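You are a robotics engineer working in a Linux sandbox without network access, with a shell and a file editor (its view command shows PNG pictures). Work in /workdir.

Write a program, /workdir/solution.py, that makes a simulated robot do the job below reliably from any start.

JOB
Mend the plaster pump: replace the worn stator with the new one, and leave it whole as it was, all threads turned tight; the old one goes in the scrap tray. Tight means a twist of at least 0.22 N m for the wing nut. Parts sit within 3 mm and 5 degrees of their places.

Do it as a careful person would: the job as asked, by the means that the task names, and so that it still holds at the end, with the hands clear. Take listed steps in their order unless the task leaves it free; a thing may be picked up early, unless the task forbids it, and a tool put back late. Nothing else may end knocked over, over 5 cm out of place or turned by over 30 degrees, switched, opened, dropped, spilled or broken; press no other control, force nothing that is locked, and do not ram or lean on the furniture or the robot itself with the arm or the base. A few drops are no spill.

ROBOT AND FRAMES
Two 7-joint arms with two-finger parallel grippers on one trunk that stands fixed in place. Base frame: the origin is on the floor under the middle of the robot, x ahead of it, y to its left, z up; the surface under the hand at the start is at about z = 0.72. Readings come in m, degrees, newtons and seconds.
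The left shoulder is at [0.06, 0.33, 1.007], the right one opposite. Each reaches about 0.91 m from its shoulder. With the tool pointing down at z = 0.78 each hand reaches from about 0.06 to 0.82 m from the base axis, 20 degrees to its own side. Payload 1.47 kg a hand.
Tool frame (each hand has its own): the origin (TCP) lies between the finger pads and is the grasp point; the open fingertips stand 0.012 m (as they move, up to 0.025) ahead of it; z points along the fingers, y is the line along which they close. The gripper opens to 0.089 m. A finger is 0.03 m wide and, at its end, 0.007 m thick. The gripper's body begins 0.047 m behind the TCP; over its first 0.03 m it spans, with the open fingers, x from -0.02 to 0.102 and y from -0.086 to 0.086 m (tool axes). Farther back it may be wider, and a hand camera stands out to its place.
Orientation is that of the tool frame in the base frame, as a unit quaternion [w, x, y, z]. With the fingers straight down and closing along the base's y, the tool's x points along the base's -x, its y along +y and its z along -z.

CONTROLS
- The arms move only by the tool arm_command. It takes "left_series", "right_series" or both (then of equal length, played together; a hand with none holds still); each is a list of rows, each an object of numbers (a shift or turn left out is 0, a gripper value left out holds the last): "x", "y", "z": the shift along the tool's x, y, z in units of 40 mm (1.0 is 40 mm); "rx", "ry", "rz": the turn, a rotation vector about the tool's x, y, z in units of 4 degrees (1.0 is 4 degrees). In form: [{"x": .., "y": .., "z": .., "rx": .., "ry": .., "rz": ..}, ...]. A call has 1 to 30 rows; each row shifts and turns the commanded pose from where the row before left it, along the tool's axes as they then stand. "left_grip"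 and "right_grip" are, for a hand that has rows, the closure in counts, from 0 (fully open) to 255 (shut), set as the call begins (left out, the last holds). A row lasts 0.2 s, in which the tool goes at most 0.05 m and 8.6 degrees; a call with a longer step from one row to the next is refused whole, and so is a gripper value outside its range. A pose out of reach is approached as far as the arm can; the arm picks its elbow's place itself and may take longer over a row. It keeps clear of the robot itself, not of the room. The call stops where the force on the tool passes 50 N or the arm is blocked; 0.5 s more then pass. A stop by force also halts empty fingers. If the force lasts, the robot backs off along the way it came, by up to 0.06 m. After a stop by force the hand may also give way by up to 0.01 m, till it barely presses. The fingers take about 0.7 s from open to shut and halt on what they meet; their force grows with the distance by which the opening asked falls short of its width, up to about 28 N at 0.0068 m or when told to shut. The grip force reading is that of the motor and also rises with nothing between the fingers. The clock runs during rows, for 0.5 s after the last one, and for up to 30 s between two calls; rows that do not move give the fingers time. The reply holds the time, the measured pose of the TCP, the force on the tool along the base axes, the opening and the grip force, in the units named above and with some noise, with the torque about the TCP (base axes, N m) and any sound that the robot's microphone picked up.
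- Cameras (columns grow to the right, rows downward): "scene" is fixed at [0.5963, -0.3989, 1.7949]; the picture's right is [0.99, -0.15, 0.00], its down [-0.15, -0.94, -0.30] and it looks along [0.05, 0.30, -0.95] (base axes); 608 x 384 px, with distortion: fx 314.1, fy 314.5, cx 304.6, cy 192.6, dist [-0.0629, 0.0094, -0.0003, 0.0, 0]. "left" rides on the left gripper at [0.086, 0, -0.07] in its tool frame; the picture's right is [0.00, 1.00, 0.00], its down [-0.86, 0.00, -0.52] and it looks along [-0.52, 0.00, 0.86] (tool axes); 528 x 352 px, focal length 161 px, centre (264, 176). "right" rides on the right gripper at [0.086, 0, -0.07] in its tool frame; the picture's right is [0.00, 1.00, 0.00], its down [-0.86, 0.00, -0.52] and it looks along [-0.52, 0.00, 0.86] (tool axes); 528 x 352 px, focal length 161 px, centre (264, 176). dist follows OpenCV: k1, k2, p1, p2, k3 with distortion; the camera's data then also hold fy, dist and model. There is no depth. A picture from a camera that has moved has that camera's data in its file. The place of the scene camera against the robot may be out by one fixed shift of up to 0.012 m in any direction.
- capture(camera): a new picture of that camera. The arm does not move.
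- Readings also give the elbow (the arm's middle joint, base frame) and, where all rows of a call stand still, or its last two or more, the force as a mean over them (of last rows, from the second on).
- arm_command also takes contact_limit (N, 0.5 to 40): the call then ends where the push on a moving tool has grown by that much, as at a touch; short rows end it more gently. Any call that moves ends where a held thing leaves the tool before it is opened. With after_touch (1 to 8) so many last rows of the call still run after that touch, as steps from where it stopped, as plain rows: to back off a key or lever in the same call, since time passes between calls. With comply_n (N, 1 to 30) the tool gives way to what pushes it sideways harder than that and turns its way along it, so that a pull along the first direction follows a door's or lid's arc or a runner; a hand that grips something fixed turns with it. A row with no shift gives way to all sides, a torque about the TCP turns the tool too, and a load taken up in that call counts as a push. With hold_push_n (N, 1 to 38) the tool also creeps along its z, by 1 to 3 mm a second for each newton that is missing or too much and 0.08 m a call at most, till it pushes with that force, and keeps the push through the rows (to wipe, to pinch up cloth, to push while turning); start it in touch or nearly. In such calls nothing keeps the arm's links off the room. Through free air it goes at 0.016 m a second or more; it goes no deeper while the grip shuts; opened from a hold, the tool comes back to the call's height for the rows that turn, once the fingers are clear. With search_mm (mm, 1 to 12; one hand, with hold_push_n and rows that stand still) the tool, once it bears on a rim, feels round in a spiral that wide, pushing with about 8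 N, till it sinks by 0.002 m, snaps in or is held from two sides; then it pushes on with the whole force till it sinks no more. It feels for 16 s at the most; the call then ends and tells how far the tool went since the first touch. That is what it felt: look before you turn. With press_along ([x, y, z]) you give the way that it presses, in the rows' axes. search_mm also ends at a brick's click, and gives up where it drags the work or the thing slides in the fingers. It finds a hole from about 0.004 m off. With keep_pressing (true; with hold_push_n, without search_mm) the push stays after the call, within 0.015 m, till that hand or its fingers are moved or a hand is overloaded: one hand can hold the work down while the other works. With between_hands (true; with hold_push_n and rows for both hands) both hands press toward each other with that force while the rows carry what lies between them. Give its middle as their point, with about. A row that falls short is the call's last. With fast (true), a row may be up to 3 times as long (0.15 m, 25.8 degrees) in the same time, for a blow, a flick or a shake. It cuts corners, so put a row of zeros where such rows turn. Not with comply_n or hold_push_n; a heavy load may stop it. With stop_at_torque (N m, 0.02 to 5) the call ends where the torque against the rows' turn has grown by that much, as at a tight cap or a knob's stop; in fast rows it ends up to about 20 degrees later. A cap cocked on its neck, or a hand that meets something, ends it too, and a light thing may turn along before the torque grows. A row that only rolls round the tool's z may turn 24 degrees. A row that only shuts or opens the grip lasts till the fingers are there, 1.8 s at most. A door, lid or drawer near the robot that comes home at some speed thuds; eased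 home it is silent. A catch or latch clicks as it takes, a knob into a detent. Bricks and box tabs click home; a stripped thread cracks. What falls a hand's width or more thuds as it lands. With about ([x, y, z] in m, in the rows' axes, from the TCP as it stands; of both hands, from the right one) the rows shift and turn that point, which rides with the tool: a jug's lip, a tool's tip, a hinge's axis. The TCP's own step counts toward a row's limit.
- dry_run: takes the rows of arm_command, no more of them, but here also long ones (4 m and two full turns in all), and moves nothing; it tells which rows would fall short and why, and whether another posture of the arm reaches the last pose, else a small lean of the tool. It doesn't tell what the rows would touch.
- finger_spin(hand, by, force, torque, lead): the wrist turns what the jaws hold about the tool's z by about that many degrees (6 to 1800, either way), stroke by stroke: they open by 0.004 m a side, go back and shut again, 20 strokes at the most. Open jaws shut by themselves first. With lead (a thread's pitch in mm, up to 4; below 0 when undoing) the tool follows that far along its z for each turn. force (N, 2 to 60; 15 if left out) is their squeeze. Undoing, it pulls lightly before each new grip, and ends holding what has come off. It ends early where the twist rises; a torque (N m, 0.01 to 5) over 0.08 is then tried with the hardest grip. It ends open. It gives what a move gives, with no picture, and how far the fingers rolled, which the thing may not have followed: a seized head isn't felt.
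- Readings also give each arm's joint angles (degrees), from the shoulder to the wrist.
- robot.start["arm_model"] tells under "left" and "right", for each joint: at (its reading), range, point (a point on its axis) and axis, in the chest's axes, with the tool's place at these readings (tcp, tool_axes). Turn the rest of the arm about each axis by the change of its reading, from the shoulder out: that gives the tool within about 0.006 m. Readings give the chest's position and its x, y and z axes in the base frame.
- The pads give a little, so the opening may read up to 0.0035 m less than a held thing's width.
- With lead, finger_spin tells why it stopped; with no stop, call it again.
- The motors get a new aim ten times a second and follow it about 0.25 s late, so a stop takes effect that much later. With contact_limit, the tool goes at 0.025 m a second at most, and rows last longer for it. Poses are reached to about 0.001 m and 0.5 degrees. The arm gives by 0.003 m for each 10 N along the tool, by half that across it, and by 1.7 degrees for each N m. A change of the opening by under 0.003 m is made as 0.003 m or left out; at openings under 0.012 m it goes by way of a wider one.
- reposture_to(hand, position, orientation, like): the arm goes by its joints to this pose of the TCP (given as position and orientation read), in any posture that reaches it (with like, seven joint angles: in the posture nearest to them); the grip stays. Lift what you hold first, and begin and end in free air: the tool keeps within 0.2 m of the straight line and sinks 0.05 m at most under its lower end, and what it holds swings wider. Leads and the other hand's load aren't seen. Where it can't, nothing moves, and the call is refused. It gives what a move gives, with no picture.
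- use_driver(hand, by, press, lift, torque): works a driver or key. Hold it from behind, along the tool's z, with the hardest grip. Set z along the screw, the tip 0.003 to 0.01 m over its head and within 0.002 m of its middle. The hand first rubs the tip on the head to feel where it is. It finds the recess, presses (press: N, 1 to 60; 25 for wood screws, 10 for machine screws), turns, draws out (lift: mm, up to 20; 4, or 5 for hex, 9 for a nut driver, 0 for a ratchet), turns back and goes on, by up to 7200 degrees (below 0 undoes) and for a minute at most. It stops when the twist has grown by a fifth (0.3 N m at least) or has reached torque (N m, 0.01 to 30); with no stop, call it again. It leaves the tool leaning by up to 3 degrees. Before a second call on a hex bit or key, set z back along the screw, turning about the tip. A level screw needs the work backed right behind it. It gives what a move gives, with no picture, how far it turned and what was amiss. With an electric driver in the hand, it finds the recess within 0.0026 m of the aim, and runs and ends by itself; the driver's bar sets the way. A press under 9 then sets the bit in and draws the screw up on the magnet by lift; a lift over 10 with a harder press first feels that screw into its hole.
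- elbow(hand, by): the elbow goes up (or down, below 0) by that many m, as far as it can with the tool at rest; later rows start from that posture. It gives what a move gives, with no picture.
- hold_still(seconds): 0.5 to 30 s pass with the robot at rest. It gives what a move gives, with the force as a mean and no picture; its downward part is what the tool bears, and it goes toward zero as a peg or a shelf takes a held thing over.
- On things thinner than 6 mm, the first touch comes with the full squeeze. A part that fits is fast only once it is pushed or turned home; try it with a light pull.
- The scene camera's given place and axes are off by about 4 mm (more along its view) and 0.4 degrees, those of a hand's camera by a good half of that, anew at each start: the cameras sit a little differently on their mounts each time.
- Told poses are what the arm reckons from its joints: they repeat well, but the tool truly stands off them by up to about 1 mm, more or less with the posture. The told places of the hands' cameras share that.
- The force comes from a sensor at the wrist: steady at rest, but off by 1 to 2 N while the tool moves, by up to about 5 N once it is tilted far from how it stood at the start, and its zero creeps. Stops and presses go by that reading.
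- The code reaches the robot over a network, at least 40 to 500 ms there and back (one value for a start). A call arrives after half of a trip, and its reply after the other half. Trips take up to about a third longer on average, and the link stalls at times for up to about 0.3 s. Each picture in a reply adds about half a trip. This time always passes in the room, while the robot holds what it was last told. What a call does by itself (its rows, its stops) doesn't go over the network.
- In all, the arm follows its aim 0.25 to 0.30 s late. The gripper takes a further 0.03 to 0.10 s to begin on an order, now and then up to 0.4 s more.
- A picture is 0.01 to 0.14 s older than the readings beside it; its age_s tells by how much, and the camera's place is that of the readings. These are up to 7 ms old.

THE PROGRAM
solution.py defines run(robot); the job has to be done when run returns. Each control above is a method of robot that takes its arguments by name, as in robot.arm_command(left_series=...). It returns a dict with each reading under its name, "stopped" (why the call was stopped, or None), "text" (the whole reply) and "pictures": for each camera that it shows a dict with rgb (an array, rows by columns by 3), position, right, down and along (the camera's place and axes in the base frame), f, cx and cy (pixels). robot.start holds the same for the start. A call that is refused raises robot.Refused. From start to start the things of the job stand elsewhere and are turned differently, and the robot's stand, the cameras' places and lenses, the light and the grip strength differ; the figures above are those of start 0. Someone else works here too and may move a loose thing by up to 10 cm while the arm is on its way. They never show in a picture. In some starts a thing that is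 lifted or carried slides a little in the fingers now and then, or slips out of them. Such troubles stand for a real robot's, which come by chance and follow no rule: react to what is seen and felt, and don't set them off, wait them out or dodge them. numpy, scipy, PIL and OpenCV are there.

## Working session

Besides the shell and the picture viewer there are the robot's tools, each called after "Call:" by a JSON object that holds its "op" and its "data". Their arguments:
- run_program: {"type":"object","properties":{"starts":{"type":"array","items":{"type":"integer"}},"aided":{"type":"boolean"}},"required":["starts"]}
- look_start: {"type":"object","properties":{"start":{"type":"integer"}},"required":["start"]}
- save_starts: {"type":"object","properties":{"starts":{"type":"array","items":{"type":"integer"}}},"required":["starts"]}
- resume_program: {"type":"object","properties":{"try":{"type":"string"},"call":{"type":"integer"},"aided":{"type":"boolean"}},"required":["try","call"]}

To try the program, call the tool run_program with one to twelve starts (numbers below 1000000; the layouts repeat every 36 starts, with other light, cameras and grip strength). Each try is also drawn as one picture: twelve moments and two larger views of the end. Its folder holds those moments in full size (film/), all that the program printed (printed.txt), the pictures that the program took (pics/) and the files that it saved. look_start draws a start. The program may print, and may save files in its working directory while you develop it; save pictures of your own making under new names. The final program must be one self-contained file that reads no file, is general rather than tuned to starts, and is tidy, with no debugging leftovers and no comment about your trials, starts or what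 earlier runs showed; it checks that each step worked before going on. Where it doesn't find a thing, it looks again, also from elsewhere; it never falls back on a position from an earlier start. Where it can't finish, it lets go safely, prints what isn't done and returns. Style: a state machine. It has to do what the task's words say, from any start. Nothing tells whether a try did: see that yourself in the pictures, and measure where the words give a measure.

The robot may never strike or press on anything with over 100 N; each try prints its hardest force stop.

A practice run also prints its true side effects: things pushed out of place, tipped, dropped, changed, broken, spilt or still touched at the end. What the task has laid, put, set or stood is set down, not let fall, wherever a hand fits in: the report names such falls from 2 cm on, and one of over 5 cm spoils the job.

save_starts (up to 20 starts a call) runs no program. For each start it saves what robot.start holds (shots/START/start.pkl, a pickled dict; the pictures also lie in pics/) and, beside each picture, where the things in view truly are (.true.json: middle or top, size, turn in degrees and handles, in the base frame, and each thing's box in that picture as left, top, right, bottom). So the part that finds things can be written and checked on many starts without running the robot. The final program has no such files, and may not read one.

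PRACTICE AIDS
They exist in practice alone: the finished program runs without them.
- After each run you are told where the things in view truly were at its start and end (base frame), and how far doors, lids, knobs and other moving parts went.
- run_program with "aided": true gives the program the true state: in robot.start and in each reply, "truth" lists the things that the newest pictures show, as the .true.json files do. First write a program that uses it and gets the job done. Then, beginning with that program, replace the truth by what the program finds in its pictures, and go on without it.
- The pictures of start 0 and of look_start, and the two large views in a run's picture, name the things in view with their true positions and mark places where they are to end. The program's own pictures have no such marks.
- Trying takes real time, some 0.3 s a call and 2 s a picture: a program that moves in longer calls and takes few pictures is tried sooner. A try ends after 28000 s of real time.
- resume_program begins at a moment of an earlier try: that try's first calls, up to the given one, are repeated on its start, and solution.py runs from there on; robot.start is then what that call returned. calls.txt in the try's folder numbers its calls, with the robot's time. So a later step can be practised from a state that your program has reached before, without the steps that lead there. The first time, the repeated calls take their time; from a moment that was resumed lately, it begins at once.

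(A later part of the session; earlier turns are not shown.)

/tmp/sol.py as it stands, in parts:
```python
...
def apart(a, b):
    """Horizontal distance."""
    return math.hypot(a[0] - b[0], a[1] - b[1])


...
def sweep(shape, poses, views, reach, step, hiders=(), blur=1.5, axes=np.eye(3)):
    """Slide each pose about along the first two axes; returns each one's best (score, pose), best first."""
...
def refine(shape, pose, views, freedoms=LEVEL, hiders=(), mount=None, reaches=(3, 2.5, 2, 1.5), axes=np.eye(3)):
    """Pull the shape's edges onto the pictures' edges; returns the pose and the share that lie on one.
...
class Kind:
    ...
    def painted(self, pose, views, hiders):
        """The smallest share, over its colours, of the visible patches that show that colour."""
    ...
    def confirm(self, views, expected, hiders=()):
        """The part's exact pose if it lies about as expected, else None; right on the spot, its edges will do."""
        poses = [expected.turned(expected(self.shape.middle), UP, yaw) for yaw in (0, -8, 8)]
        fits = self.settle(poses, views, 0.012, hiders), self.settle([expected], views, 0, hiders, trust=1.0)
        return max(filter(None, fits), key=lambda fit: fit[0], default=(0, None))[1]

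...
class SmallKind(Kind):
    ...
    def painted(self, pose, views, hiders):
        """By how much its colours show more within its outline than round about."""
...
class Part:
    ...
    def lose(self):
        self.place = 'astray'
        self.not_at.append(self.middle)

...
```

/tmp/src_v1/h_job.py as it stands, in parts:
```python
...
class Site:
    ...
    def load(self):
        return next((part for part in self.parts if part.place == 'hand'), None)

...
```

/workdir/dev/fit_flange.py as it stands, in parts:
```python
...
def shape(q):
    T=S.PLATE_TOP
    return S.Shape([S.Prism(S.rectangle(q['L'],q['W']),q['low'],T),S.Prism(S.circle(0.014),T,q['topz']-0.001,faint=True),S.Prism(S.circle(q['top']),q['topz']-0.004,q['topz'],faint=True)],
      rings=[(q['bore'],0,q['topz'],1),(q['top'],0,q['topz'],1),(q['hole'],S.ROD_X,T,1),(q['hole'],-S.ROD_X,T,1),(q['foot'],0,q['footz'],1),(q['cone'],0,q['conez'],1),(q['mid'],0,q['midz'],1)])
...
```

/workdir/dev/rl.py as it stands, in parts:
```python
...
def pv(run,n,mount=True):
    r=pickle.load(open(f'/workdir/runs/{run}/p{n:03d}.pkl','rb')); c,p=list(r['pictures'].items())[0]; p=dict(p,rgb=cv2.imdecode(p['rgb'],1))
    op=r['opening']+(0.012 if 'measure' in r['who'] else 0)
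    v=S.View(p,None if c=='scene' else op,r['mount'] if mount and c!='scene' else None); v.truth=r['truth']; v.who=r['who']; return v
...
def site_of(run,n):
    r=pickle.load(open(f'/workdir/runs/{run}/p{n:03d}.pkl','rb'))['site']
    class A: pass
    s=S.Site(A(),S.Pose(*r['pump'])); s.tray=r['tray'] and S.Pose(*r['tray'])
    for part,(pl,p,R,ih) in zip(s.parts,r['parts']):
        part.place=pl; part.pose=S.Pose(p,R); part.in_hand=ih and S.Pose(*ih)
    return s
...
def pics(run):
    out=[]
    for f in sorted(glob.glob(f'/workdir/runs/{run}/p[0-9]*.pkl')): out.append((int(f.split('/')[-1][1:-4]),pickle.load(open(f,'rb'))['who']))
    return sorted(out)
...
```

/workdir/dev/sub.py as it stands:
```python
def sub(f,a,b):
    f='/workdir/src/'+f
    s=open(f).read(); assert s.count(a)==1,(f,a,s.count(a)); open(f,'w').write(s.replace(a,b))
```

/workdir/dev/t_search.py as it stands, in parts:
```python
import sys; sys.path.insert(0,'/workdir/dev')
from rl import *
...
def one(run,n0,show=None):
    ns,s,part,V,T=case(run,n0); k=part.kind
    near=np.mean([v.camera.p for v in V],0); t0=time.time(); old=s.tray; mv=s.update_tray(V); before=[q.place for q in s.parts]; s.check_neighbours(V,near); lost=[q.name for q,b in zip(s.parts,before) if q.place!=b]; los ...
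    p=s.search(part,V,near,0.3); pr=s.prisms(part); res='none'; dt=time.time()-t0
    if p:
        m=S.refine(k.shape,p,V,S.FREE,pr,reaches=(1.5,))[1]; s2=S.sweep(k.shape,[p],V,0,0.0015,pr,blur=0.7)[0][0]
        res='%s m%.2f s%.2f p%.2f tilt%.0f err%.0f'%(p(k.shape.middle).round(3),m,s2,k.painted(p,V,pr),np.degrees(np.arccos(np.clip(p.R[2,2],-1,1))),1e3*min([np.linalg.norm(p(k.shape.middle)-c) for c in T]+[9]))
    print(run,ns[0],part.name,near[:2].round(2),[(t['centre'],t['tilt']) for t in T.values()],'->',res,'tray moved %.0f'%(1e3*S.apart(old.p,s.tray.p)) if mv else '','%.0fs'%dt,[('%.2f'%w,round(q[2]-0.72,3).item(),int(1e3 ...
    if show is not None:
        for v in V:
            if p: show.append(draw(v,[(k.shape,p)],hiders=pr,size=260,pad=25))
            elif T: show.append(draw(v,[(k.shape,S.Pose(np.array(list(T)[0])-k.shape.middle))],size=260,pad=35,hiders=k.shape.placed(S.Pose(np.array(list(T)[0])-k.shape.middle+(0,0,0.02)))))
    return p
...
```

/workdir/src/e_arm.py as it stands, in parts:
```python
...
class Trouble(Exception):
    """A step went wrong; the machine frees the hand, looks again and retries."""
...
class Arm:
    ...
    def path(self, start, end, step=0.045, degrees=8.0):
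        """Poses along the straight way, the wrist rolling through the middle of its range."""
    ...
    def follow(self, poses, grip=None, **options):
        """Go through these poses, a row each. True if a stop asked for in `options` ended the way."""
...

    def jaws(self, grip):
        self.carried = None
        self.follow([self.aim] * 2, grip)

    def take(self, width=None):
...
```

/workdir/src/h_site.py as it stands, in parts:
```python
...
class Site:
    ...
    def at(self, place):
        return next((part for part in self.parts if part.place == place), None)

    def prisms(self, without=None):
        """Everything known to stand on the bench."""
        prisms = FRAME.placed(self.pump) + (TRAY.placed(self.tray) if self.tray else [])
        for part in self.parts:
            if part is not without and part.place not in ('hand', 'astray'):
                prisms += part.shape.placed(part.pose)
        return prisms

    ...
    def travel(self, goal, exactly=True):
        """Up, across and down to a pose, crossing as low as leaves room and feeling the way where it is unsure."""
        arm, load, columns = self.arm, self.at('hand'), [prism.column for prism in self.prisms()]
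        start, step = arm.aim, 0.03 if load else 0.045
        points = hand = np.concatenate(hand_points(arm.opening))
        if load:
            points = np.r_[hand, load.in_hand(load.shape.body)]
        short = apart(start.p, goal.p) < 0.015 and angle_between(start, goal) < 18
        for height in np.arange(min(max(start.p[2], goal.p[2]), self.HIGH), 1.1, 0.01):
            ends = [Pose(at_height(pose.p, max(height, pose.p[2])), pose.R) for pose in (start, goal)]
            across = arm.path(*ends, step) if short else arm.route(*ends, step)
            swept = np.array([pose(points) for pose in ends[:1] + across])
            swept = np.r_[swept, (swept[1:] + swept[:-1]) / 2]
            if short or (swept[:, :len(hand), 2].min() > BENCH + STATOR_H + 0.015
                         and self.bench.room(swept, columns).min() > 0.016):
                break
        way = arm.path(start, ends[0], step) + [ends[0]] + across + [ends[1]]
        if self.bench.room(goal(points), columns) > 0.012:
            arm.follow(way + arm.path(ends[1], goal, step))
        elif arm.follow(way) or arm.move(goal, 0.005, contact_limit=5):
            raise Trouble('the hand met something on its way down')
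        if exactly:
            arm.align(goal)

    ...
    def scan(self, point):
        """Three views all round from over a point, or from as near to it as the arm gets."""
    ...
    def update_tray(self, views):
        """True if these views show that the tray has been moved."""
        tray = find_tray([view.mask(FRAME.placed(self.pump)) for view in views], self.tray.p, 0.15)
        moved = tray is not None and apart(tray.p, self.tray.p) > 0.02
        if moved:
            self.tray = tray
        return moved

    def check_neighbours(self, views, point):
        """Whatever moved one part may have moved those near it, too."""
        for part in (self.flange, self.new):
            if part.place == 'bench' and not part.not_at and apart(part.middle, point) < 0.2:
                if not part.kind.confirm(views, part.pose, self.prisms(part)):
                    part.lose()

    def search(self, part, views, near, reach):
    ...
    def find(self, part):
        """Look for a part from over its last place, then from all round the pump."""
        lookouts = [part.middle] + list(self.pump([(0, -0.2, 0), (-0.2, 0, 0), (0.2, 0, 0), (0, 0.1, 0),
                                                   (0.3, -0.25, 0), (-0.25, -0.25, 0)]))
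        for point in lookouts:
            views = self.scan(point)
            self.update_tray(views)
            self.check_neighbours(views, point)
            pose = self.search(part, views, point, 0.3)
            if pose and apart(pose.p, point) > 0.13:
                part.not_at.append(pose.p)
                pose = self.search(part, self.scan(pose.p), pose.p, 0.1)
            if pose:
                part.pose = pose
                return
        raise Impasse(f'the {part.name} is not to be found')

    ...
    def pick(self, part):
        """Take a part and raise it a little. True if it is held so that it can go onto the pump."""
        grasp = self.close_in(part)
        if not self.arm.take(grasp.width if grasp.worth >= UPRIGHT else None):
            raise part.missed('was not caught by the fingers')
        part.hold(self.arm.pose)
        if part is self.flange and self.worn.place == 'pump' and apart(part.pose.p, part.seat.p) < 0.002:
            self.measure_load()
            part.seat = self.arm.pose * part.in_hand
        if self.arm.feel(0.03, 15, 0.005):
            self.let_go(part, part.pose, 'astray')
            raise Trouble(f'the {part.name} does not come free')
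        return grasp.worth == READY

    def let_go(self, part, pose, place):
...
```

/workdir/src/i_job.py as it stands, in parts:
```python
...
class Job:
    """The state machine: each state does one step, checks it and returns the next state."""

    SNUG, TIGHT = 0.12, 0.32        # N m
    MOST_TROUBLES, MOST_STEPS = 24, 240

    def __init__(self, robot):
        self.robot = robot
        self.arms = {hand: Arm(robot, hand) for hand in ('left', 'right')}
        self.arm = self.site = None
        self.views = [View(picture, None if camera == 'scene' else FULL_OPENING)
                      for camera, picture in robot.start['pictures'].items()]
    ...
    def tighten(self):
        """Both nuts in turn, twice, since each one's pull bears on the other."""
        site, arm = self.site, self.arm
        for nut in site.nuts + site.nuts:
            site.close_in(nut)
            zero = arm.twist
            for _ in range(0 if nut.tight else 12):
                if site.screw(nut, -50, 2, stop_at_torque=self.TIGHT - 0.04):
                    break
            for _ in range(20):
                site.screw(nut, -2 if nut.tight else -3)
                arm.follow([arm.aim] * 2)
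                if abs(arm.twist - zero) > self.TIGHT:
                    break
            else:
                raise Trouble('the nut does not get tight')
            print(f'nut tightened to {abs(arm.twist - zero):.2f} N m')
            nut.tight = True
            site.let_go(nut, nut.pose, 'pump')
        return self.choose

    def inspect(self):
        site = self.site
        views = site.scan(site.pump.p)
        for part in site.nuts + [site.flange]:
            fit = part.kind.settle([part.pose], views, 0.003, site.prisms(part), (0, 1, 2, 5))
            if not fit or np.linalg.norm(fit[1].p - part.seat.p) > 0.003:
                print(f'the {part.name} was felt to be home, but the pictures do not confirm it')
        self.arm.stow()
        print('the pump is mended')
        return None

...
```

```bash
cd /workdir && cat dev/lg.sh; dev/lg.sh 023_start105 96 150 | cut -c1-260
```

```text
#!/bin/bash
# lg.sh run from to
awk -v a=$2 -v b=$3 '/^[0-9]/{n=$1} n>=a&&n<=b' /workdir/runs/$1/log.txt | sed -E 's/stopped in row ([0-9]+) \([a-z]+ hand\): (.{25}).*/STOP\1 \2/; s/hover_over/ho/; s/close_in/ci/; s/travel/tr/; s/, /,/g' | if [ -z "$4" ]; then sed 's/J \[[^]]*\]//'; else cat; fi | cut -c1-230
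96 t285 lift_flange/park/put_down/tr r22 [0.4123,-0.1385,0.7872] h59.3 l1 F [0.3,-0.3,-2.6] T0.01 o0.0620   
      # {'outle': [([0.411,-0.139,0.791],60.0,1)]}
97 lift_flange/park/put_down/measure_load/look PIC
      # {'outle': [([0.411,-0.139,0.791],60.0,0)]}
98 t286 lift_flange/park/put_down/align r1 [0.4121,-0.1392,0.7718] h59.3 l1 F [0.1,-0.5,-2.8] T0.01 o0.0620   
      # {'outle': [([0.411,-0.14,0.776],60.0,0)]}
99 t288 lift_flange/park/put_down/align r1 [0.4124,-0.1403,0.7729] h59.9 l0 F [-0.2,-0.4,-2.7] T0.00 o0.0620   
      # {'outle': [([0.412,-0.141,0.777],60.0,0)]}
100 t292 lift_flange/park/put_down/feel r28 [0.4125,-0.1399,0.7432] h59.9 l0 F [0.2,-0.6,-2.6] T0.01 o0.0620  STOP18 the force on the tool cha
      # {'outle': [([0.412,-0.141,0.747],60.0,0)]}
101 t293 lift_flange/park/put_down/let_go/release/jaws r2 [0.4127,-0.1398,0.7432] h59.9 l0 F [0.0,-0.7,0.2] T0.01 o0.0865   
      # {'outle': [([0.412,-0.14,0.747],60.0,0)]}
102 t295 lift_flange/park/put_down/let_go/back_off r4 [0.4121,-0.1403,0.8034] h59.9 l0 F [-0.1,-0.6,-0.2] T0.00 o0.0865   
103 t300 scrap_stator/pick/ci/tr r20 [0.6461,-0.1315,0.8893] h-29.8 l15 F [-0.1,-0.5,-0.2] T0.03 o0.0868   
104 t301 scrap_stator/pick/ci/tr/align r1 [0.6458,-0.1315,0.8889] h-29.7 l15 F [-0.2,-0.6,-0.2] T0.03 o0.0865   
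105 t302 scrap_stator/pick/ci/tr/align r1 [0.6454,-0.1335,0.8889] h-30.2 l15 F [-0.1,-0.3,-0.3] T0.02 o0.0865   
106 t305 scrap_stator/pick/ci r12 [0.659,-0.1407,0.8304] h-30.2 l15 F [0.2,-0.4,-0.1] T0.01 o0.0742   
107 t307 scrap_stator/pick/take/jaws r2 [0.6588,-0.1408,0.83] h-30.2 l15 F [0.5,-0.2,-0.1] T0.00 o0.0485   
108 t309 scrap_stator/pick/feel r7 [0.6594,-0.1408,0.8611] h-30.2 l15 F [0.1,-0.7,-4.5] T0.03 o0.0485   
      # {'worn ': [([0.658,-0.141,0.827],-45.0,0)]}
109 t314 scrap_stator/tr r19 [0.5101,0.0316,0.908] h44.5 l15 F [-0.3,-0.6,-4.3] T0.02 o0.0485   
      # {'worn ': [([0.509,0.031,0.874],30.0,0)]}
110 scrap_stator/look PIC
111 t316 scrap_stator/put_down/tr r6 [0.5096,0.0319,0.8533] h44.9 l15 F [-0.2,-0.5,-4.2] T0.02 o0.0485   
      # {'worn ': [([0.509,0.031,0.819],30.0,0)]}
112 scrap_stator/put_down/measure_load/look PIC
      # {'worn ': [([0.508,0.031,0.819],30.0,0)]}
113 t318 scrap_stator/put_down/align r1 [0.5094,0.0316,0.8367] h44.9 l15 F [-0.3,-0.5,-4.1] T0.02 o0.0485   
      # {'worn ': [([0.508,0.031,0.803],30.0,0)]}
114 t319 scrap_stator/put_down/align r1 [0.5087,0.0325,0.8376] h44.9 l15 F [0.0,-0.5,-4.0] T0.02 o0.0485   
      # {'worn ': [([0.508,0.032,0.804],30.0,0)]}
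115 t323 scrap_stator/put_down/feel r28 [0.5077,0.0319,0.8082] h45.0 l15 F [0.4,-0.4,-3.0] T0.04 o0.0485  STOP17 the force on the tool cha
      # {'worn ': [([0.507,0.031,0.774],30.0,0)]}
116 t324 scrap_stator/put_down/let_go/release/jaws r2 [0.5087,0.0324,0.808] h44.9 l15 F [-0.3,-0.5,-0.1] T0.02 o0.0733   
117 t326 scrap_stator/put_down/let_go/back_off r3 [0.4969,0.0213,0.8657] h44.9 l15 F [-0.1,-0.7,-0.3] T0.02 o0.0733   
118 scrap_stator/look PIC
119 t332 fit_stator/fit/pick/ci/tr r21 [0.5491,-0.1873,0.8647] h-75.3 l0 F [0.0,-0.3,0.0] T0.00 o0.0733   
120 fit_stator/fit/pick/ci/look PIC
121 t333 fit_stator/fit/pick/ci/align r1 [0.5491,-0.1872,0.8648] h-75.3 l0 F [0.0,-0.4,0.0] T-0.01 o0.0733   
122 t334 fit_stator/fit/pick/ci/align r1 [0.5482,-0.188,0.8645] h-74.8 l0 F [0.1,-0.5,-0.1] T0.00 o0.0733   
123 t338 fit_stator/fit/pick/ci r13 [0.5486,-0.1884,0.8046] h-74.8 l0 F [0.0,-0.4,0.0] T0.00 o0.0733   
124 t339 fit_stator/fit/pick/take/jaws r2 [0.5485,-0.1882,0.8049] h-74.7 l0 F [0.3,-0.3,0.0] T0.03 o0.0495   
      # {'new s': [([0.548,-0.189,0.77],-141.0,0)]}
125 t341 fit_stator/fit/pick/feel r7 [0.5482,-0.1884,0.8347] h-74.7 l0 F [0.0,-0.4,-4.4] T0.00 o0.0495   
      # {'new s': [([0.547,-0.189,0.8],-141.0,0)]}
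126 fit_stator/fit/over_seat/measure_load/look PIC
127 t346 fit_stator/fit/over_seat/tr r17 [0.6582,-0.1414,0.947] h0.2 l1 F [-0.1,-0.4,-4.5] T0.00 o0.0495   
      # {'new s': [([0.658,-0.141,0.912],-66.0,1)]}
128 fit_stator/fit/over_seat/measure_load/look PIC
129 t349 fit_stator/fit/over_seat/tr r5 [0.6576,-0.1414,0.9339] h0.2 l0 F [-0.1,-0.5,-4.7] T0.00 o0.0495   
      # {'new s': [([0.657,-0.142,0.899],-66.0,0)]}
130 t350 fit_stator/fit/over_seat/tr/align r1 [0.6577,-0.1415,0.9342] h0.2 l0 F [-0.2,-0.5,-4.3] T0.01 o0.0495   
      # {'new s': [([0.657,-0.142,0.899],-67.0,0)]}
131 t350 fit_stator/fit/over_seat/tr/align r1 [0.6577,-0.1415,0.9342] h0.2 l0 F [-0.1,-0.4,-4.3] T0.00 o0.0495   
132 t357 fit_stator/fit/push_home/feel r29 [0.6587,-0.1407,0.8305] h0.2 l1 F [-0.4,-0.5,-2.4] T0.00 o0.0495  STOP29 the force on the tool cha
      # {'new s': [([0.659,-0.141,0.796],-67.0,0)]}
133 fit_stator/fit/push_home/measure_load/look PIC
134 t359 fit_stator/fit/push_home/let_go/release/jaws r2 [0.6578,-0.1407,0.8306] h0.2 l1 F [0.0,-0.5,0.1] T0.00 o0.0733   
135 t361 fit_stator/fit/push_home/let_go/back_off r4 [0.6575,-0.1404,0.8902] h0.2 l1 F [-0.1,-0.3,-0.3] T0.01 o0.0733   
136 t364 fit_flange/fit/pick/ci/tr r14 [0.4101,-0.1404,0.8028] h60.1 l0 F [0.1,-0.3,-0.1] T0.00 o0.0733   
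      # {'outle': [([0.448,-0.166,0.747],61.0,0)]}
137 fit_flange/fit/pick/ci/look PIC
      # {'outle': [([0.472,-0.182,0.747],64.0,0)]}
!!! fit_flange: the flange is not where it was
138 t366 recover/back_off r2 [0.4105,-0.1403,0.8423] h60.1 l0 F [0.0,-0.5,-0.1] T0.00 o0.0733   
      # {'outle': [([0.477,-0.186,0.747],64.0,0)]}
139 t371 look_for_part/find/scan/tr r18 [0.4109,-0.1406,0.9699] h148.5 l0 F [-0.1,-0.5,-0.1] T0.00 o0.0733   
140 t372 look_for_part/find/scan/jaws r2 [0.4109,-0.1406,0.9699] h148.4 l0 F [-0.1,-0.5,-0.1] T0.01 o0.0888   
141 look_for_part/find/scan/look PIC
142 t374 look_for_part/find/scan/roll r6 [0.4107,-0.1405,0.9694] h28.1 l0 F [0.3,-0.5,0.1] T0.00 o0.0888   
143 look_for_part/find/scan/look PIC
144 t377 look_for_part/find/scan/roll r6 [0.4104,-0.1406,0.9694] h-91.8 l0 F [0.0,-0.4,0.2] T0.01 o0.0888   
145 look_for_part/find/scan/look PIC
146 t414 fit_flange/fit/pick/ci/tr r27 [0.4787,-0.1847,0.8035] h63.9 l0 F [0.0,-0.7,0.2] T0.00 o0.0888   
147 fit_flange/fit/pick/ci/look PIC
148 t417 fit_flange/fit/pick/ci/align r1 [0.4775,-0.1855,0.8022] h63.9 l0 F [-0.1,-0.6,0.3] T0.00 o0.0888   
149 t418 fit_flange/fit/pick/ci/align r1 [0.4785,-0.1848,0.8034] h63.9 l0 F [-0.1,-0.5,0.3] T0.01 o0.0888   
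150 t421 fit_flange/fit/pick/ci r13 [0.4781,-0.1841,0.7431] h64.4 l0 F [0.2,-0.7,0.1] T0.01 o0.0861   
```

```bash
cd /workdir && dev/lg.sh 023_start101 134 178 | cut -c1-260
```

```text
134 t337 fit_stator/fit/push_home/let_go/release/jaws r2 [0.6569,-0.1412,0.8315] h0.1 l0 F [-0.8,-0.5,-0.2] T-0.01 o0.0734   
135 t338 fit_stator/fit/push_home/let_go/back_off r4 [0.6567,-0.1414,0.8912] h-0.0 l0 F [0.0,-0.6,-0.3] T-0.01 o0.0734   
136 t342 fit_flange/fit/pick/ci/tr r14 [0.6579,-0.3886,0.804] h-59.8 l0 F [-0.5,-0.4,0.3] T-0.01 o0.0734   
137 fit_flange/fit/pick/ci/look PIC
138 t343 fit_flange/fit/pick/ci/align r1 [0.6575,-0.3884,0.8034] h-59.8 l0 F [0.0,-0.8,0.0] T-0.01 o0.0734   
139 t344 fit_flange/fit/pick/ci/align r1 [0.6576,-0.3884,0.8034] h-60.4 l0 F [-0.4,-0.5,-0.3] T-0.01 o0.0734   
140 t348 fit_flange/fit/pick/ci r13 [0.6586,-0.3887,0.7435] h-60.4 l0 F [-0.3,-0.5,-0.1] T-0.01 o0.0857   
141 t349 fit_flange/fit/pick/take/jaws r2 [0.6584,-0.3888,0.7434] h-60.4 l0 F [-0.4,-0.6,0.0] T0.00 o0.0619   
142 t351 fit_flange/fit/pick/feel r7 [0.6591,-0.3887,0.7756] h-60.5 l0 F [-0.6,-0.7,-0.4] T-0.01 o0.0626   
      # {'outle': [([0.659,-0.393,0.751],-54.0,5)]}
143 fit_flange/fit/over_seat/measure_load/look PIC
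      # {'outle': [([0.66,-0.391,0.747],-57.0,0)]}
144 t356 fit_flange/fit/over_seat/tr r17 [0.6542,-0.1553,0.9094] h-46.6 l3 F [-16.4,-18.5,-0.6] T-0.28 o0.0326   
      # {'outle': [([0.658,-0.163,0.882],-77.0,15)]}
!!! fit_flange: the part slipped in the fingers
145 t358 recover/feel r9 [0.6586,-0.1409,0.9532] h-45.3 l0 F [-1.0,-1.1,-3.2] T-0.02 o0.0316   
      # {'outle': [([0.666,-0.148,0.925],-75.0,20)]}
146 t362 recover/park/put_down/tr r14 [0.5519,-0.2488,0.8084] h-30.4 l0 F [-0.3,-0.9,-3.3] T-0.01 o0.0316   
      # {'outle': [([0.561,-0.254,0.78],-60.0,20)]}
147 recover/park/put_down/measure_load/look PIC
148 t364 recover/park/put_down/align r1 [0.5525,-0.2486,0.7942] h-30.5 l0 F [0.0,-0.8,-2.0] T-0.01 o0.0316   
      # {'outle': [([0.561,-0.254,0.765],-59.0,17)]}
149 t364 recover/park/put_down/align r1 [0.5516,-0.2482,0.7934] h-30.4 l0 F [-0.2,-1.2,-1.1] T0.01 o0.0316   
      # {'outle': [([0.56,-0.254,0.765],-59.0,17)]}
150 t367 recover/park/put_down/feel r28 [0.5511,-0.2486,0.7775] h-30.4 l0 F [-0.3,-0.6,-3.2] T-0.01 o0.0316  STOP10 the force on the tool cha
      # {'outle': [([0.558,-0.253,0.748],-58.0,2)]}
151 t369 recover/park/put_down/let_go/release/jaws r2 [0.5512,-0.2488,0.7776] h-30.5 l0 F [-0.1,-0.6,-0.4] T-0.01 o0.0561   
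      # {'outle': [([0.559,-0.254,0.747],-58.0,0)]}
152 t370 recover/park/put_down/let_go/back_off r3 [0.5508,-0.2484,0.8379] h-30.5 l0 F [-0.2,-1.0,-0.6] T-0.01 o0.0561   
153 t374 look_for_part/find/scan/tr r17 [0.5511,-0.2468,0.9703] h-110.6 l1 F [-0.3,-0.8,-0.1] T-0.01 o0.0561   
154 t376 look_for_part/find/scan/jaws r2 [0.5511,-0.2468,0.9704] h-110.5 l1 F [-0.4,-0.9,-0.3] T-0.01 o0.0887   
155 look_for_part/find/scan/look PIC
156 t378 look_for_part/find/scan/roll r6 [0.551,-0.2467,0.9703] h9.8 l0 F [-0.6,-0.9,-0.3] T-0.02 o0.0887   
157 look_for_part/find/scan/look PIC
158 t380 look_for_part/find/scan/roll r6 [0.5514,-0.2463,0.9704] h129.7 l0 F [-0.6,-0.6,-0.3] T-0.01 o0.0887   
159 look_for_part/find/scan/look PIC
160 t417 fit_flange/fit/pick/ci/tr r30 [0.5594,-0.2545,0.8456] h-57.6 l0 F [0.1,-1.2,0.1] T-0.01 o0.0887   
161 t418 fit_flange/fit/pick/ci/tr r1 [0.5595,-0.254,0.8034] h-57.6 l0 F [-0.2,-0.8,-0.1] T-0.01 o0.0887   
      # {'outle': [([0.502,-0.264,0.747],-61.0,1)]}
162 fit_flange/fit/pick/ci/look PIC
      # {'outle': [([0.499,-0.265,0.747],-61.0,0)]}
!!! fit_flange: the flange is not where it was
163 t419 recover/back_off r2 [0.5591,-0.2543,0.8434] h-57.6 l0 F [-0.3,-0.7,-0.2] T0.00 o0.0887   
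164 t423 look_for_part/find/scan/tr r13 [0.5588,-0.2535,0.9705] h-111.4 l0 F [-0.5,-0.7,-0.3] T-0.01 o0.0887   
165 t424 look_for_part/find/scan/jaws r2 [0.5589,-0.2535,0.9705] h-111.4 l0 F [-0.4,-0.8,-0.4] T-0.01 o0.0887   
166 look_for_part/find/scan/look PIC
167 t426 look_for_part/find/scan/roll r6 [0.5593,-0.2533,0.9702] h8.8 l0 F [-0.3,-1.0,-0.1] T-0.01 o0.0887   
168 look_for_part/find/scan/look PIC
169 t428 look_for_part/find/scan/roll r6 [0.5594,-0.2535,0.9703] h128.7 l0 F [0.1,-0.7,-0.3] T0.00 o0.0887   
170 look_for_part/find/scan/look PIC
171 t465 fit_flange/fit/pick/ci/tr r30 [0.499,-0.2654,0.8449] h-61.2 l0 F [0.0,-1.3,0.1] T0.00 o0.0887   
172 t466 fit_flange/fit/pick/ci/tr r1 [0.4985,-0.2651,0.8035] h-61.1 l0 F [-0.7,-1.1,-0.6] T-0.01 o0.0887   
173 fit_flange/fit/pick/ci/look PIC
174 t468 fit_flange/fit/pick/ci/align r1 [0.4983,-0.2646,0.8036] h-61.1 l0 F [-0.4,-0.9,-0.5] T-0.01 o0.0887   
175 t468 fit_flange/fit/pick/ci/align r1 [0.499,-0.2638,0.8035] h-61.1 l0 F [-0.3,-1.1,-0.6] T-0.01 o0.0887   
176 t472 fit_flange/fit/pick/ci r13 [0.4995,-0.2641,0.7429] h-61.1 l0 F [-0.6,-0.9,-0.8] T0.00 o0.0860   
177 t473 fit_flange/fit/pick/take/jaws r2 [0.4992,-0.2641,0.7429] h-61.1 l0 F [-0.3,-0.8,-0.5] T-0.02 o0.0619   
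178 t475 fit_flange/fit/pick/feel r7 [0.4989,-0.2644,0.773] h-61.1 l0 F [-0.2,-1.0,-3.4] T-0.01 o0.0619   
      # {'outle': [([0.499,-0.265,0.777],-61.0,0)]}
```

```bash
cd /workdir && dev/lg.sh 023_start100 252 300 | cut -c1-200; grep -h "tightened" runs/02[0-3]_*/log.txt | awk '{print $5}' | sort | uniq -c | tr '\n' ';'; grep -il "crack\|sound" runs/*/log.txt | head -3; grep -ho "\['[^]]*\]" runs/023*/log.txt | sed 's/[0-9.]\+/N/g' | sort | uniq -c | sort -rn | head
```

```text
252 t694 tighten r2 [0.6168,-0.1002,0.8941] h80.2 l0 F [-0.7,-0.9,0.6] T0.11 o0.0044   
      # {'wing ': [([0.617,-0.1,0.867],80.0,0),([0.699,-0.182,0.867],91.0,0)]}
253 t695 tighten/screw/roll r4 [0.6168,-0.1002,0.8941] h77.4 l0 F [-0.1,-1.1,-0.1] T0.27 o0.0048   
      # {'wing ': [([0.617,-0.1,0.867],78.0,0),([0.699,-0.182,0.867],91.0,0)]}
254 t696 tighten r2 [0.6168,-0.1002,0.8941] h77.2 l0 F [0.7,-0.2,-0.6] T0.23 o0.0044   
255 t698 tighten/screw/roll r4 [0.6169,-0.1002,0.8941] h74.5 l0 F [-0.7,-1.6,0.1] T0.34 o0.0048   
      # {'wing ': [([0.617,-0.1,0.867],75.0,0),([0.699,-0.182,0.867],91.0,0)]}
256 t699 tighten r2 [0.6169,-0.1002,0.8941] h74.3 l0 F [0.5,0.3,-0.5] T0.32 o0.0044   
257 t701 tighten/screw/roll r4 [0.6169,-0.1002,0.8941] h71.4 l0 F [1.1,1.0,-0.2] T0.46 o0.0048   
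      # {'wing ': [([0.617,-0.1,0.867],72.0,0),([0.699,-0.182,0.867],91.0,0)]}
258 t702 tighten r2 [0.6169,-0.1002,0.8941] h71.2 l0 F [-0.6,-0.8,0.9] T0.22 o0.0048   
259 t704 tighten/screw/roll r4 [0.6169,-0.1002,0.8941] h68.7 l0 F [1.1,0.7,-0.5] T0.49 o0.0048   
      # {'wing ': [([0.617,-0.1,0.867],69.0,0),([0.699,-0.182,0.867],91.0,0)]}
260 t705 tighten r2 [0.6169,-0.1002,0.8941] h68.5 l0 F [-0.9,-1.4,0.3] T0.26 o0.0048   
261 t707 tighten/screw/roll r4 [0.6169,-0.1002,0.8941] h65.5 l0 F [-0.8,-1.1,0.6] T0.54 o0.0048   
      # {'wing ': [([0.617,-0.1,0.867],66.0,0),([0.699,-0.182,0.867],91.0,0)]}
262 t708 tighten r2 [0.6169,-0.1002,0.894] h65.3 l0 F [-0.9,-0.7,0.5] T0.31 o0.0048   
263 t709 tighten/screw/roll r4 [0.617,-0.1002,0.894] h62.5 l0 F [0.9,-0.2,-0.7] T0.60 o0.0048   
      # {'wing ': [([0.617,-0.1,0.867],63.0,0),([0.699,-0.182,0.867],91.0,0)]}
264 t711 tighten r2 [0.617,-0.1002,0.894] h62.4 l0 F [1.5,0.7,-0.6] T0.50 o0.0048   
!!! nut tightened to 0.49 N m
265 t712 tighten/let_go/release/jaws r2 [0.617,-0.1002,0.894] h61.8 l0 F [-0.1,-0.4,-0.6] T0.02 o0.0288   
266 t713 tighten/let_go/back_off r3 [0.6169,-0.1002,0.953] h61.8 l0 F [0.1,0.4,-0.9] T0.02 o0.0288   
267 t716 tighten/ci/tr r8 [0.6988,-0.1816,0.9534] h91.3 l0 F [-0.2,0.1,-0.3] T0.01 o0.0288   
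268 t717 tighten/ci/tr/align r1 [0.6987,-0.1815,0.9534] h91.3 l0 F [-0.3,0.0,-0.5] T0.00 o0.0288   
269 t718 tighten/ci/tr/align r1 [0.6983,-0.1826,0.9545] h91.3 l0 F [0.0,0.1,-0.6] T0.01 o0.0288   
270 t721 tighten/ci r13 [0.6982,-0.1819,0.894] h91.3 l0 F [0.3,0.1,-0.9] T0.01 o0.0288   
271 t723 tighten/screw/roll r28 [0.6985,-0.1819,0.8942] h90.2 l0 F [0.3,0.4,-0.2] T-0.20 o0.0044  STOP6 the torque grew by the am
      # {'wing ': [([0.617,-0.1,0.867],63.0,0),([0.699,-0.182,0.867],90.0,0)]}
272 t725 tighten/screw/roll r4 [0.6985,-0.1819,0.8942] h88.1 l0 F [-0.3,-0.9,-0.2] T0.35 o0.0048   
      # {'wing ': [([0.617,-0.1,0.867],63.0,0),([0.699,-0.182,0.867],89.0,0)]}
273 t726 tighten r2 [0.6985,-0.1819,0.8942] h87.7 l0 F [0.2,1.0,-0.2] T0.33 o0.0044   
      # {'wing ': [([0.617,-0.1,0.867],63.0,0),([0.699,-0.182,0.867],88.0,0)]}
274 t728 tighten/screw/roll r4 [0.6986,-0.1819,0.8942] h85.1 l0 F [-0.2,-0.8,-0.2] T0.35 o0.0048   
      # {'wing ': [([0.617,-0.1,0.867],63.0,0),([0.699,-0.182,0.867],86.0,0)]}
275 t729 tighten r2 [0.6986,-0.1819,0.8942] h84.7 l0 F [0.8,0.3,-0.5] T0.28 o0.0044   
      # {'wing ': [([0.617,-0.1,0.867],63.0,0),([0.699,-0.182,0.867],85.0,0)]}
276 t731 tighten/screw/roll r4 [0.6986,-0.1819,0.8942] h82.1 l0 F [-0.6,-1.5,0.2] T0.37 o0.0048   
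      # {'wing ': [([0.617,-0.1,0.867],63.0,0),([0.699,-0.182,0.867],83.0,0)]}
277 t732 tighten r2 [0.6986,-0.1819,0.8942] h81.9 l0 F [-0.6,0.2,0.1] T0.28 o0.0048   
      # {'wing ': [([0.617,-0.1,0.867],63.0,0),([0.699,-0.182,0.867],82.0,0)]}
278 t734 tighten/screw/roll r4 [0.6986,-0.1819,0.8942] h79.3 l0 F [0.0,-1.5,-0.3] T0.40 o0.0048   
      # {'wing ': [([0.617,-0.1,0.867],63.0,0),([0.699,-0.182,0.867],80.0,0)]}
279 t735 tighten r2 [0.6987,-0.1819,0.8942] h79.1 l0 F [0.8,-0.8,-0.4] T0.32 o0.0048   
280 t736 tighten/screw/roll r4 [0.6987,-0.1819,0.8942] h76.4 l0 F [-0.1,0.2,-0.5] T0.50 o0.0048   
      # {'wing ': [([0.617,-0.1,0.867],63.0,0),([0.699,-0.182,0.867],77.0,0)]}
281 t738 tighten r2 [0.6987,-0.1819,0.8942] h76.0 l0 F [0.1,0.5,-0.5] T0.38 o0.0048   
!!! nut tightened to 0.37 N m
282 t739 tighten/let_go/release/jaws r2 [0.6987,-0.1819,0.8942] h75.6 l0 F [-0.1,0.0,-0.5] T0.01 o0.0288   
283 t740 tighten/let_go/back_off r3 [0.6984,-0.1819,0.9543] h75.6 l0 F [-0.5,0.2,-0.3] T0.02 o0.0288   
284 t743 tighten/ci/tr r7 [0.6158,-0.1014,0.9533] h61.5 l0 F [0.5,0.1,-0.6] T0.01 o0.0288   
285 t744 tighten/ci/tr/align r1 [0.6159,-0.1013,0.9535] h61.6 l0 F [0.4,0.0,-0.6] T0.01 o0.0288   
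286 t745 tighten/ci/tr/align r1 [0.6156,-0.0997,0.9539] h61.6 l0 F [0.3,-0.4,-1.1] T0.01 o0.0288   
287 t748 tighten/ci r12 [0.6164,-0.0995,0.8938] h61.6 l0 F [-0.1,0.0,-0.5] T0.01 o0.0288   
288 t750 tighten/screw/roll r4 [0.6167,-0.0999,0.8937] h60.9 l0 F [0.9,-0.8,0.1] T0.71 o0.0052   
      # {'wing ': [([0.617,-0.1,0.867],62.0,0),([0.699,-0.182,0.867],77.0,0)]}
289 t751 tighten r2 [0.6167,-0.0998,0.8937] h60.5 l0 F [-0.3,-1.3,0.3] T0.66 o0.0052   
!!! nut tightened to 0.65 N m
290 t753 tighten/let_go/release/jaws r2 [0.6167,-0.0998,0.8937] h59.5 l0 F [0.0,0.2,0.0] T0.02 o0.0288   
291 t754 tighten/let_go/back_off r3 [0.6159,-0.0997,0.9533] h59.5 l0 F [0.1,0.2,-0.7] T0.03 o0.0288   
292 t756 tighten/ci/tr r7 [0.6979,-0.182,0.9546] h75.1 l0 F [0.0,0.2,-0.5] T0.02 o0.0288   
293 t757 tighten/ci/tr/align r1 [0.6977,-0.1818,0.9546] h75.1 l0 F [-0.1,0.1,-0.5] T0.01 o0.0288   
294 t758 tighten/ci/tr/align r1 [0.699,-0.1825,0.9534] h75.1 l0 F [0.0,-0.1,-0.4] T0.02 o0.0288   
295 t762 tighten/ci r12 [0.6987,-0.1826,0.8938] h75.1 l0 F [-0.1,0.0,-0.7] T0.02 o0.0288   
296 t763 tighten/screw/roll r4 [0.6986,-0.1826,0.8941] h74.2 l0 F [-0.7,-1.5,0.1] T0.44 o0.0048   
      # {'wing ': [([0.617,-0.1,0.867],62.0,0),([0.699,-0.182,0.867],75.0,0)]}
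297 t765 tighten r2 [0.6986,-0.1825,0.8941] h73.9 l0 F [0.9,0.1,-0.3] T0.42 o0.0048   
!!! nut tightened to 0.40 N m
298 t766 tighten/let_go/release/jaws r2 [0.6986,-0.1826,0.8941] h73.4 l0 F [0.3,-0.1,0.0] T0.02 o0.0288   
      # {'wing ': [([0.617,-0.1,0.867],62.0,0),([0.699,-0.182,0.867],74.0,0)]}
299 t768 tighten/let_go/back_off r3 [0.699,-0.1819,0.9539] h73.4 l0 F [0.2,0.4,0.1] T0.01 o0.0288   
300 t771 inspect/scan/tr r13 [0.6582,-0.1406,0.9692] h137.7 l0 F [-0.2,-0.1,-0.7] T0.00 o0.0288   
     11 0.33;      9 0.34;     13 0.35;      7 0.36;      7 0.37;      4 0.38;     11 0.39;      7 0.40;      3 0.41;      5 0.42;      4 0.43;      7 0.44;      4 0.45;      7 0.46;      2 0.47;      4 0.48;      1 0.49;      3 0.50;      1 0.55;      1 0.57;      1 0.65;     15 ['the right tool went since the first touch: [-N, -N, -N]
      8 ['the left tool went since the first touch: [-N, N, -N]
      4 ['the right tool went since the first touch: [-N, N, -N]
      2 ['the right tool went since the first touch: [N, N, -N]
      1 ['the right tool went since the first touch: [N, -N, -N]
      1 ['the left tool went since the first touch: [N, -N, -N]
      1 ['the left tool went since the first touch: [-N, -N, -N]
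```

```bash
cd /workdir/dev && cat > /tmp/e2.py <<'EOF'
import sys; sys.path.insert(0,'/workdir/dev')
from sub import sub
sub('e_arm.py', '''    def jaws(self, grip):
        self.carried = None
        self.follow([self.aim] * 2, grip)
''', '''    def pause(self, grip=None):
        self.follow([self.aim] * 2, grip)

    def jaws(self, grip):
        self.carried = None
        self.pause(grip)
''')
sub('h_site.py', '''            raise Trouble(f'the {part.name} does not come free')
''', '''            raise Trouble(f'the {part.name} does not come free')
        self.arm.pause()        # a grip that is failing shows in the opening
''')
sub('h_site.py', '''        if load:
            points = np.r_[hand, load.in_hand(load.shape.body)]
''', '''        if load:        # it may slide down in the fingers on the way
            points = np.r_[hand, load.in_hand(load.shape.body), load.in_hand(load.shape.body) + (0, 0, 0.012)]
''')
sub('h_site.py', '''    def check_neighbours(self, views, point):
        """Whatever moved one part may have moved those near it, too."""
        for part in (self.flange, self.new):
            if part.place == 'bench' and not part.not_at and apart(part.middle, point) < 0.2:
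                if not part.kind.confirm(views, part.pose, self.prisms(part)):
                    part.lose()
''', '''    def check_loose(self, views, point, reach):
        """See from views over a point whether the tray and the larger loose parts near it still are in place."""
        self.update_tray(views)
        for part in (self.flange, self.worn, self.new):
            if part.place in ('bench', 'tray') and not part.not_at and apart(part.middle, point) < reach:
                if not part.kind.confirm(views, part.pose, self.prisms(part)):
                    part.lose()
''')
sub('h_site.py', '''            self.update_tray(views)
            self.check_neighbours(views, point)
''', '''            self.check_loose(views, point, 0.2)
''')
sub('i_job.py', '''        views = site.scan(site.pump.p)
''', '''        views = site.scan(site.pump.p)
        site.check_loose(views, site.pump.p, 0.4)
        if site.at('astray'):
            return self.choose
''')
sub('i_job.py', '''                arm.follow([arm.aim] * 2)
                if abs(arm.twist - zero) > self.TIGHT:
                    break
''', '''                turning = arm.twist
                arm.pause()
                twist = (turning + arm.twist) / 2 - zero
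                if twist > self.TIGHT:
                    break
''')
sub('i_job.py', "{abs(arm.twist - zero):.2f}", "{twist:.2f}")
sub('i_job.py', "SNUG, TIGHT = 0.12, 0.32 ", "SNUG, TIGHT = 0.12, 0.34 ")
sub('i_job.py', "stop_at_torque=self.TIGHT - 0.04", "stop_at_torque=self.TIGHT - 0.06")
EOF
python3 /tmp/e2.py; sed -i 's/old=s.tray; mv=s.update_tray(V); before/old=s.tray; before/; s/s.check_neighbours(V,near);/s.check_loose(V,near,0.2); mv=s.tray is not old;/' t_search.py
cat > t_insp.py <<'EOF'
import sys; sys.path.insert(0,'/workdir/dev')
from rl import *
import os
for d in sorted(glob.glob('/workdir/runs/'+sys.argv[1]+'*')):
    run=os.path.basename(d); ns=[n for n,w in pics(run) if w.startswith('inspect')][-3:]
    if not ns: continue
    s=site_of(run,ns[0]); V=[pv(run,n) for n in ns]; old=s.tray; t0=time.time(); s.check_loose(V,s.pump.p,0.4)
    k=s.worn.kind; pr=s.prisms(s.worn); q,m=S.refine(k.shape,s.worn.pose,V,S.LEVEL,pr)
    print(run,s.worn.place,'tray moved' if s.tray is not old else '','m%.2f s%.2f p%.2f'%(m,S.sweep(k.shape,[q],V,0,0.0015,pr,blur=0.7)[0][0],k.painted(q,V,pr)),'%.1fs'%(time.time()-t0),flush=True)
EOF
OMP_NUM_THREADS=1 python3 t_insp.py 02
```

```text
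020_start18 tray  m0.97 s0.70 p0.96 0.4s
020_start19 tray  m0.92 s0.59 p1.00 0.4s
020_start20 tray  m0.95 s0.69 p1.00 0.4s
020_start21 tray  m0.94 s0.67 p0.94 0.4s
020_start22 tray  m0.90 s0.65 p1.00 0.4s
020_start24 tray  m0.91 s0.67 p1.00 0.4s
021_start25 tray  m0.89 s0.63 p1.00 0.4s
021_start29 tray  m0.97 s0.68 p1.00 0.4s
021_start30 tray  m0.88 s0.73 p1.00 0.4s
021_start31 tray  m0.87 s0.65 p1.00 0.4s
022_start33 tray  m0.94 s0.66 p1.00 0.4s
022_start34 tray  m0.93 s0.59 p1.00 0.4s
022_start36 tray  m0.90 s0.76 p1.00 0.4s
022_start38 tray  m0.54 s0.37 p0.75 0.4s
022_start39 tray  m0.91 s0.63 p1.00 0.4s
022_start40 tray  m0.94 s0.68 p1.00 0.4s
023_start100 tray  m0.93 s0.67 p1.00 0.4s
023_start101 tray  m0.97 s0.66 p1.00 0.4s
023_start102 tray  m0.89 s0.61 p1.00 0.4s
023_start103 tray  m0.93 s0.71 p1.00 0.4s
023_start104 tray  m0.93 s0.67 p1.00 0.4s
023_start105 tray  m0.95 s0.71 p1.00 0.4s
023_start106 tray  m0.92 s0.61 p1.00 0.4s
023_start107 tray  m0.90 s0.68 p1.00 0.4s
023_start108 tray  m0.95 s0.67 p1.00 0.4s
023_start109 tray  m0.91 s0.70 p1.00 0.4s
023_start110 tray  m0.95 s0.74 p1.00 0.4s
023_start111 tray  m0.90 s0.60 p1.00 0.4s
```

```bash
cd /workdir && awk 'length>120{print FILENAME":"FNR": "length": "$0}' src/*.py
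```

```text
src/d_find.py:174: 122:         """(Quality, pose) for each of the ways of lying that fits the pictures at a spot and leaves other things room."""
src/d_find.py:195: 122:         return Pose(at_height(pose(self.shape.middle), level if level > BENCH + 0.003 else BENCH)) * self.shape.resting(R)
src/g_parts.py:82: 125:                     worth, cost = (READY, 0) if self.ready(in_hand, handle.width) else self.stance(in_hand, handle.width)[:2]
src/g_parts.py:83: 125:                     grasps += [Grasp(tool.turned(point, UP, twist), in_hand, handle.width, worth, cost + 0.0005 * abs(twist))
src/h_site.py:40: 124:         stages = [stage for tool in tools for stage in (tool, tool * self.BACK, Pose(at_height(tool.p, self.HIGH), tool.R))]
src/h_site.py:48: 122:             rooms = [self.bench.room(fingers + shift, prisms) + 0.006 for shift in (0, 0.04 * UP, back, back + 0.04 * UP)]
src/h_site.py:106: 124:                                                                  [grasp.width for grasp in better], part)[0].max() > 0.004):
src/i_job.py:315: 121:         steps = [('worn stator in the tray', site.worn.place == 'tray'), ('new stator fitted', site.new.place == 'pump'),
```

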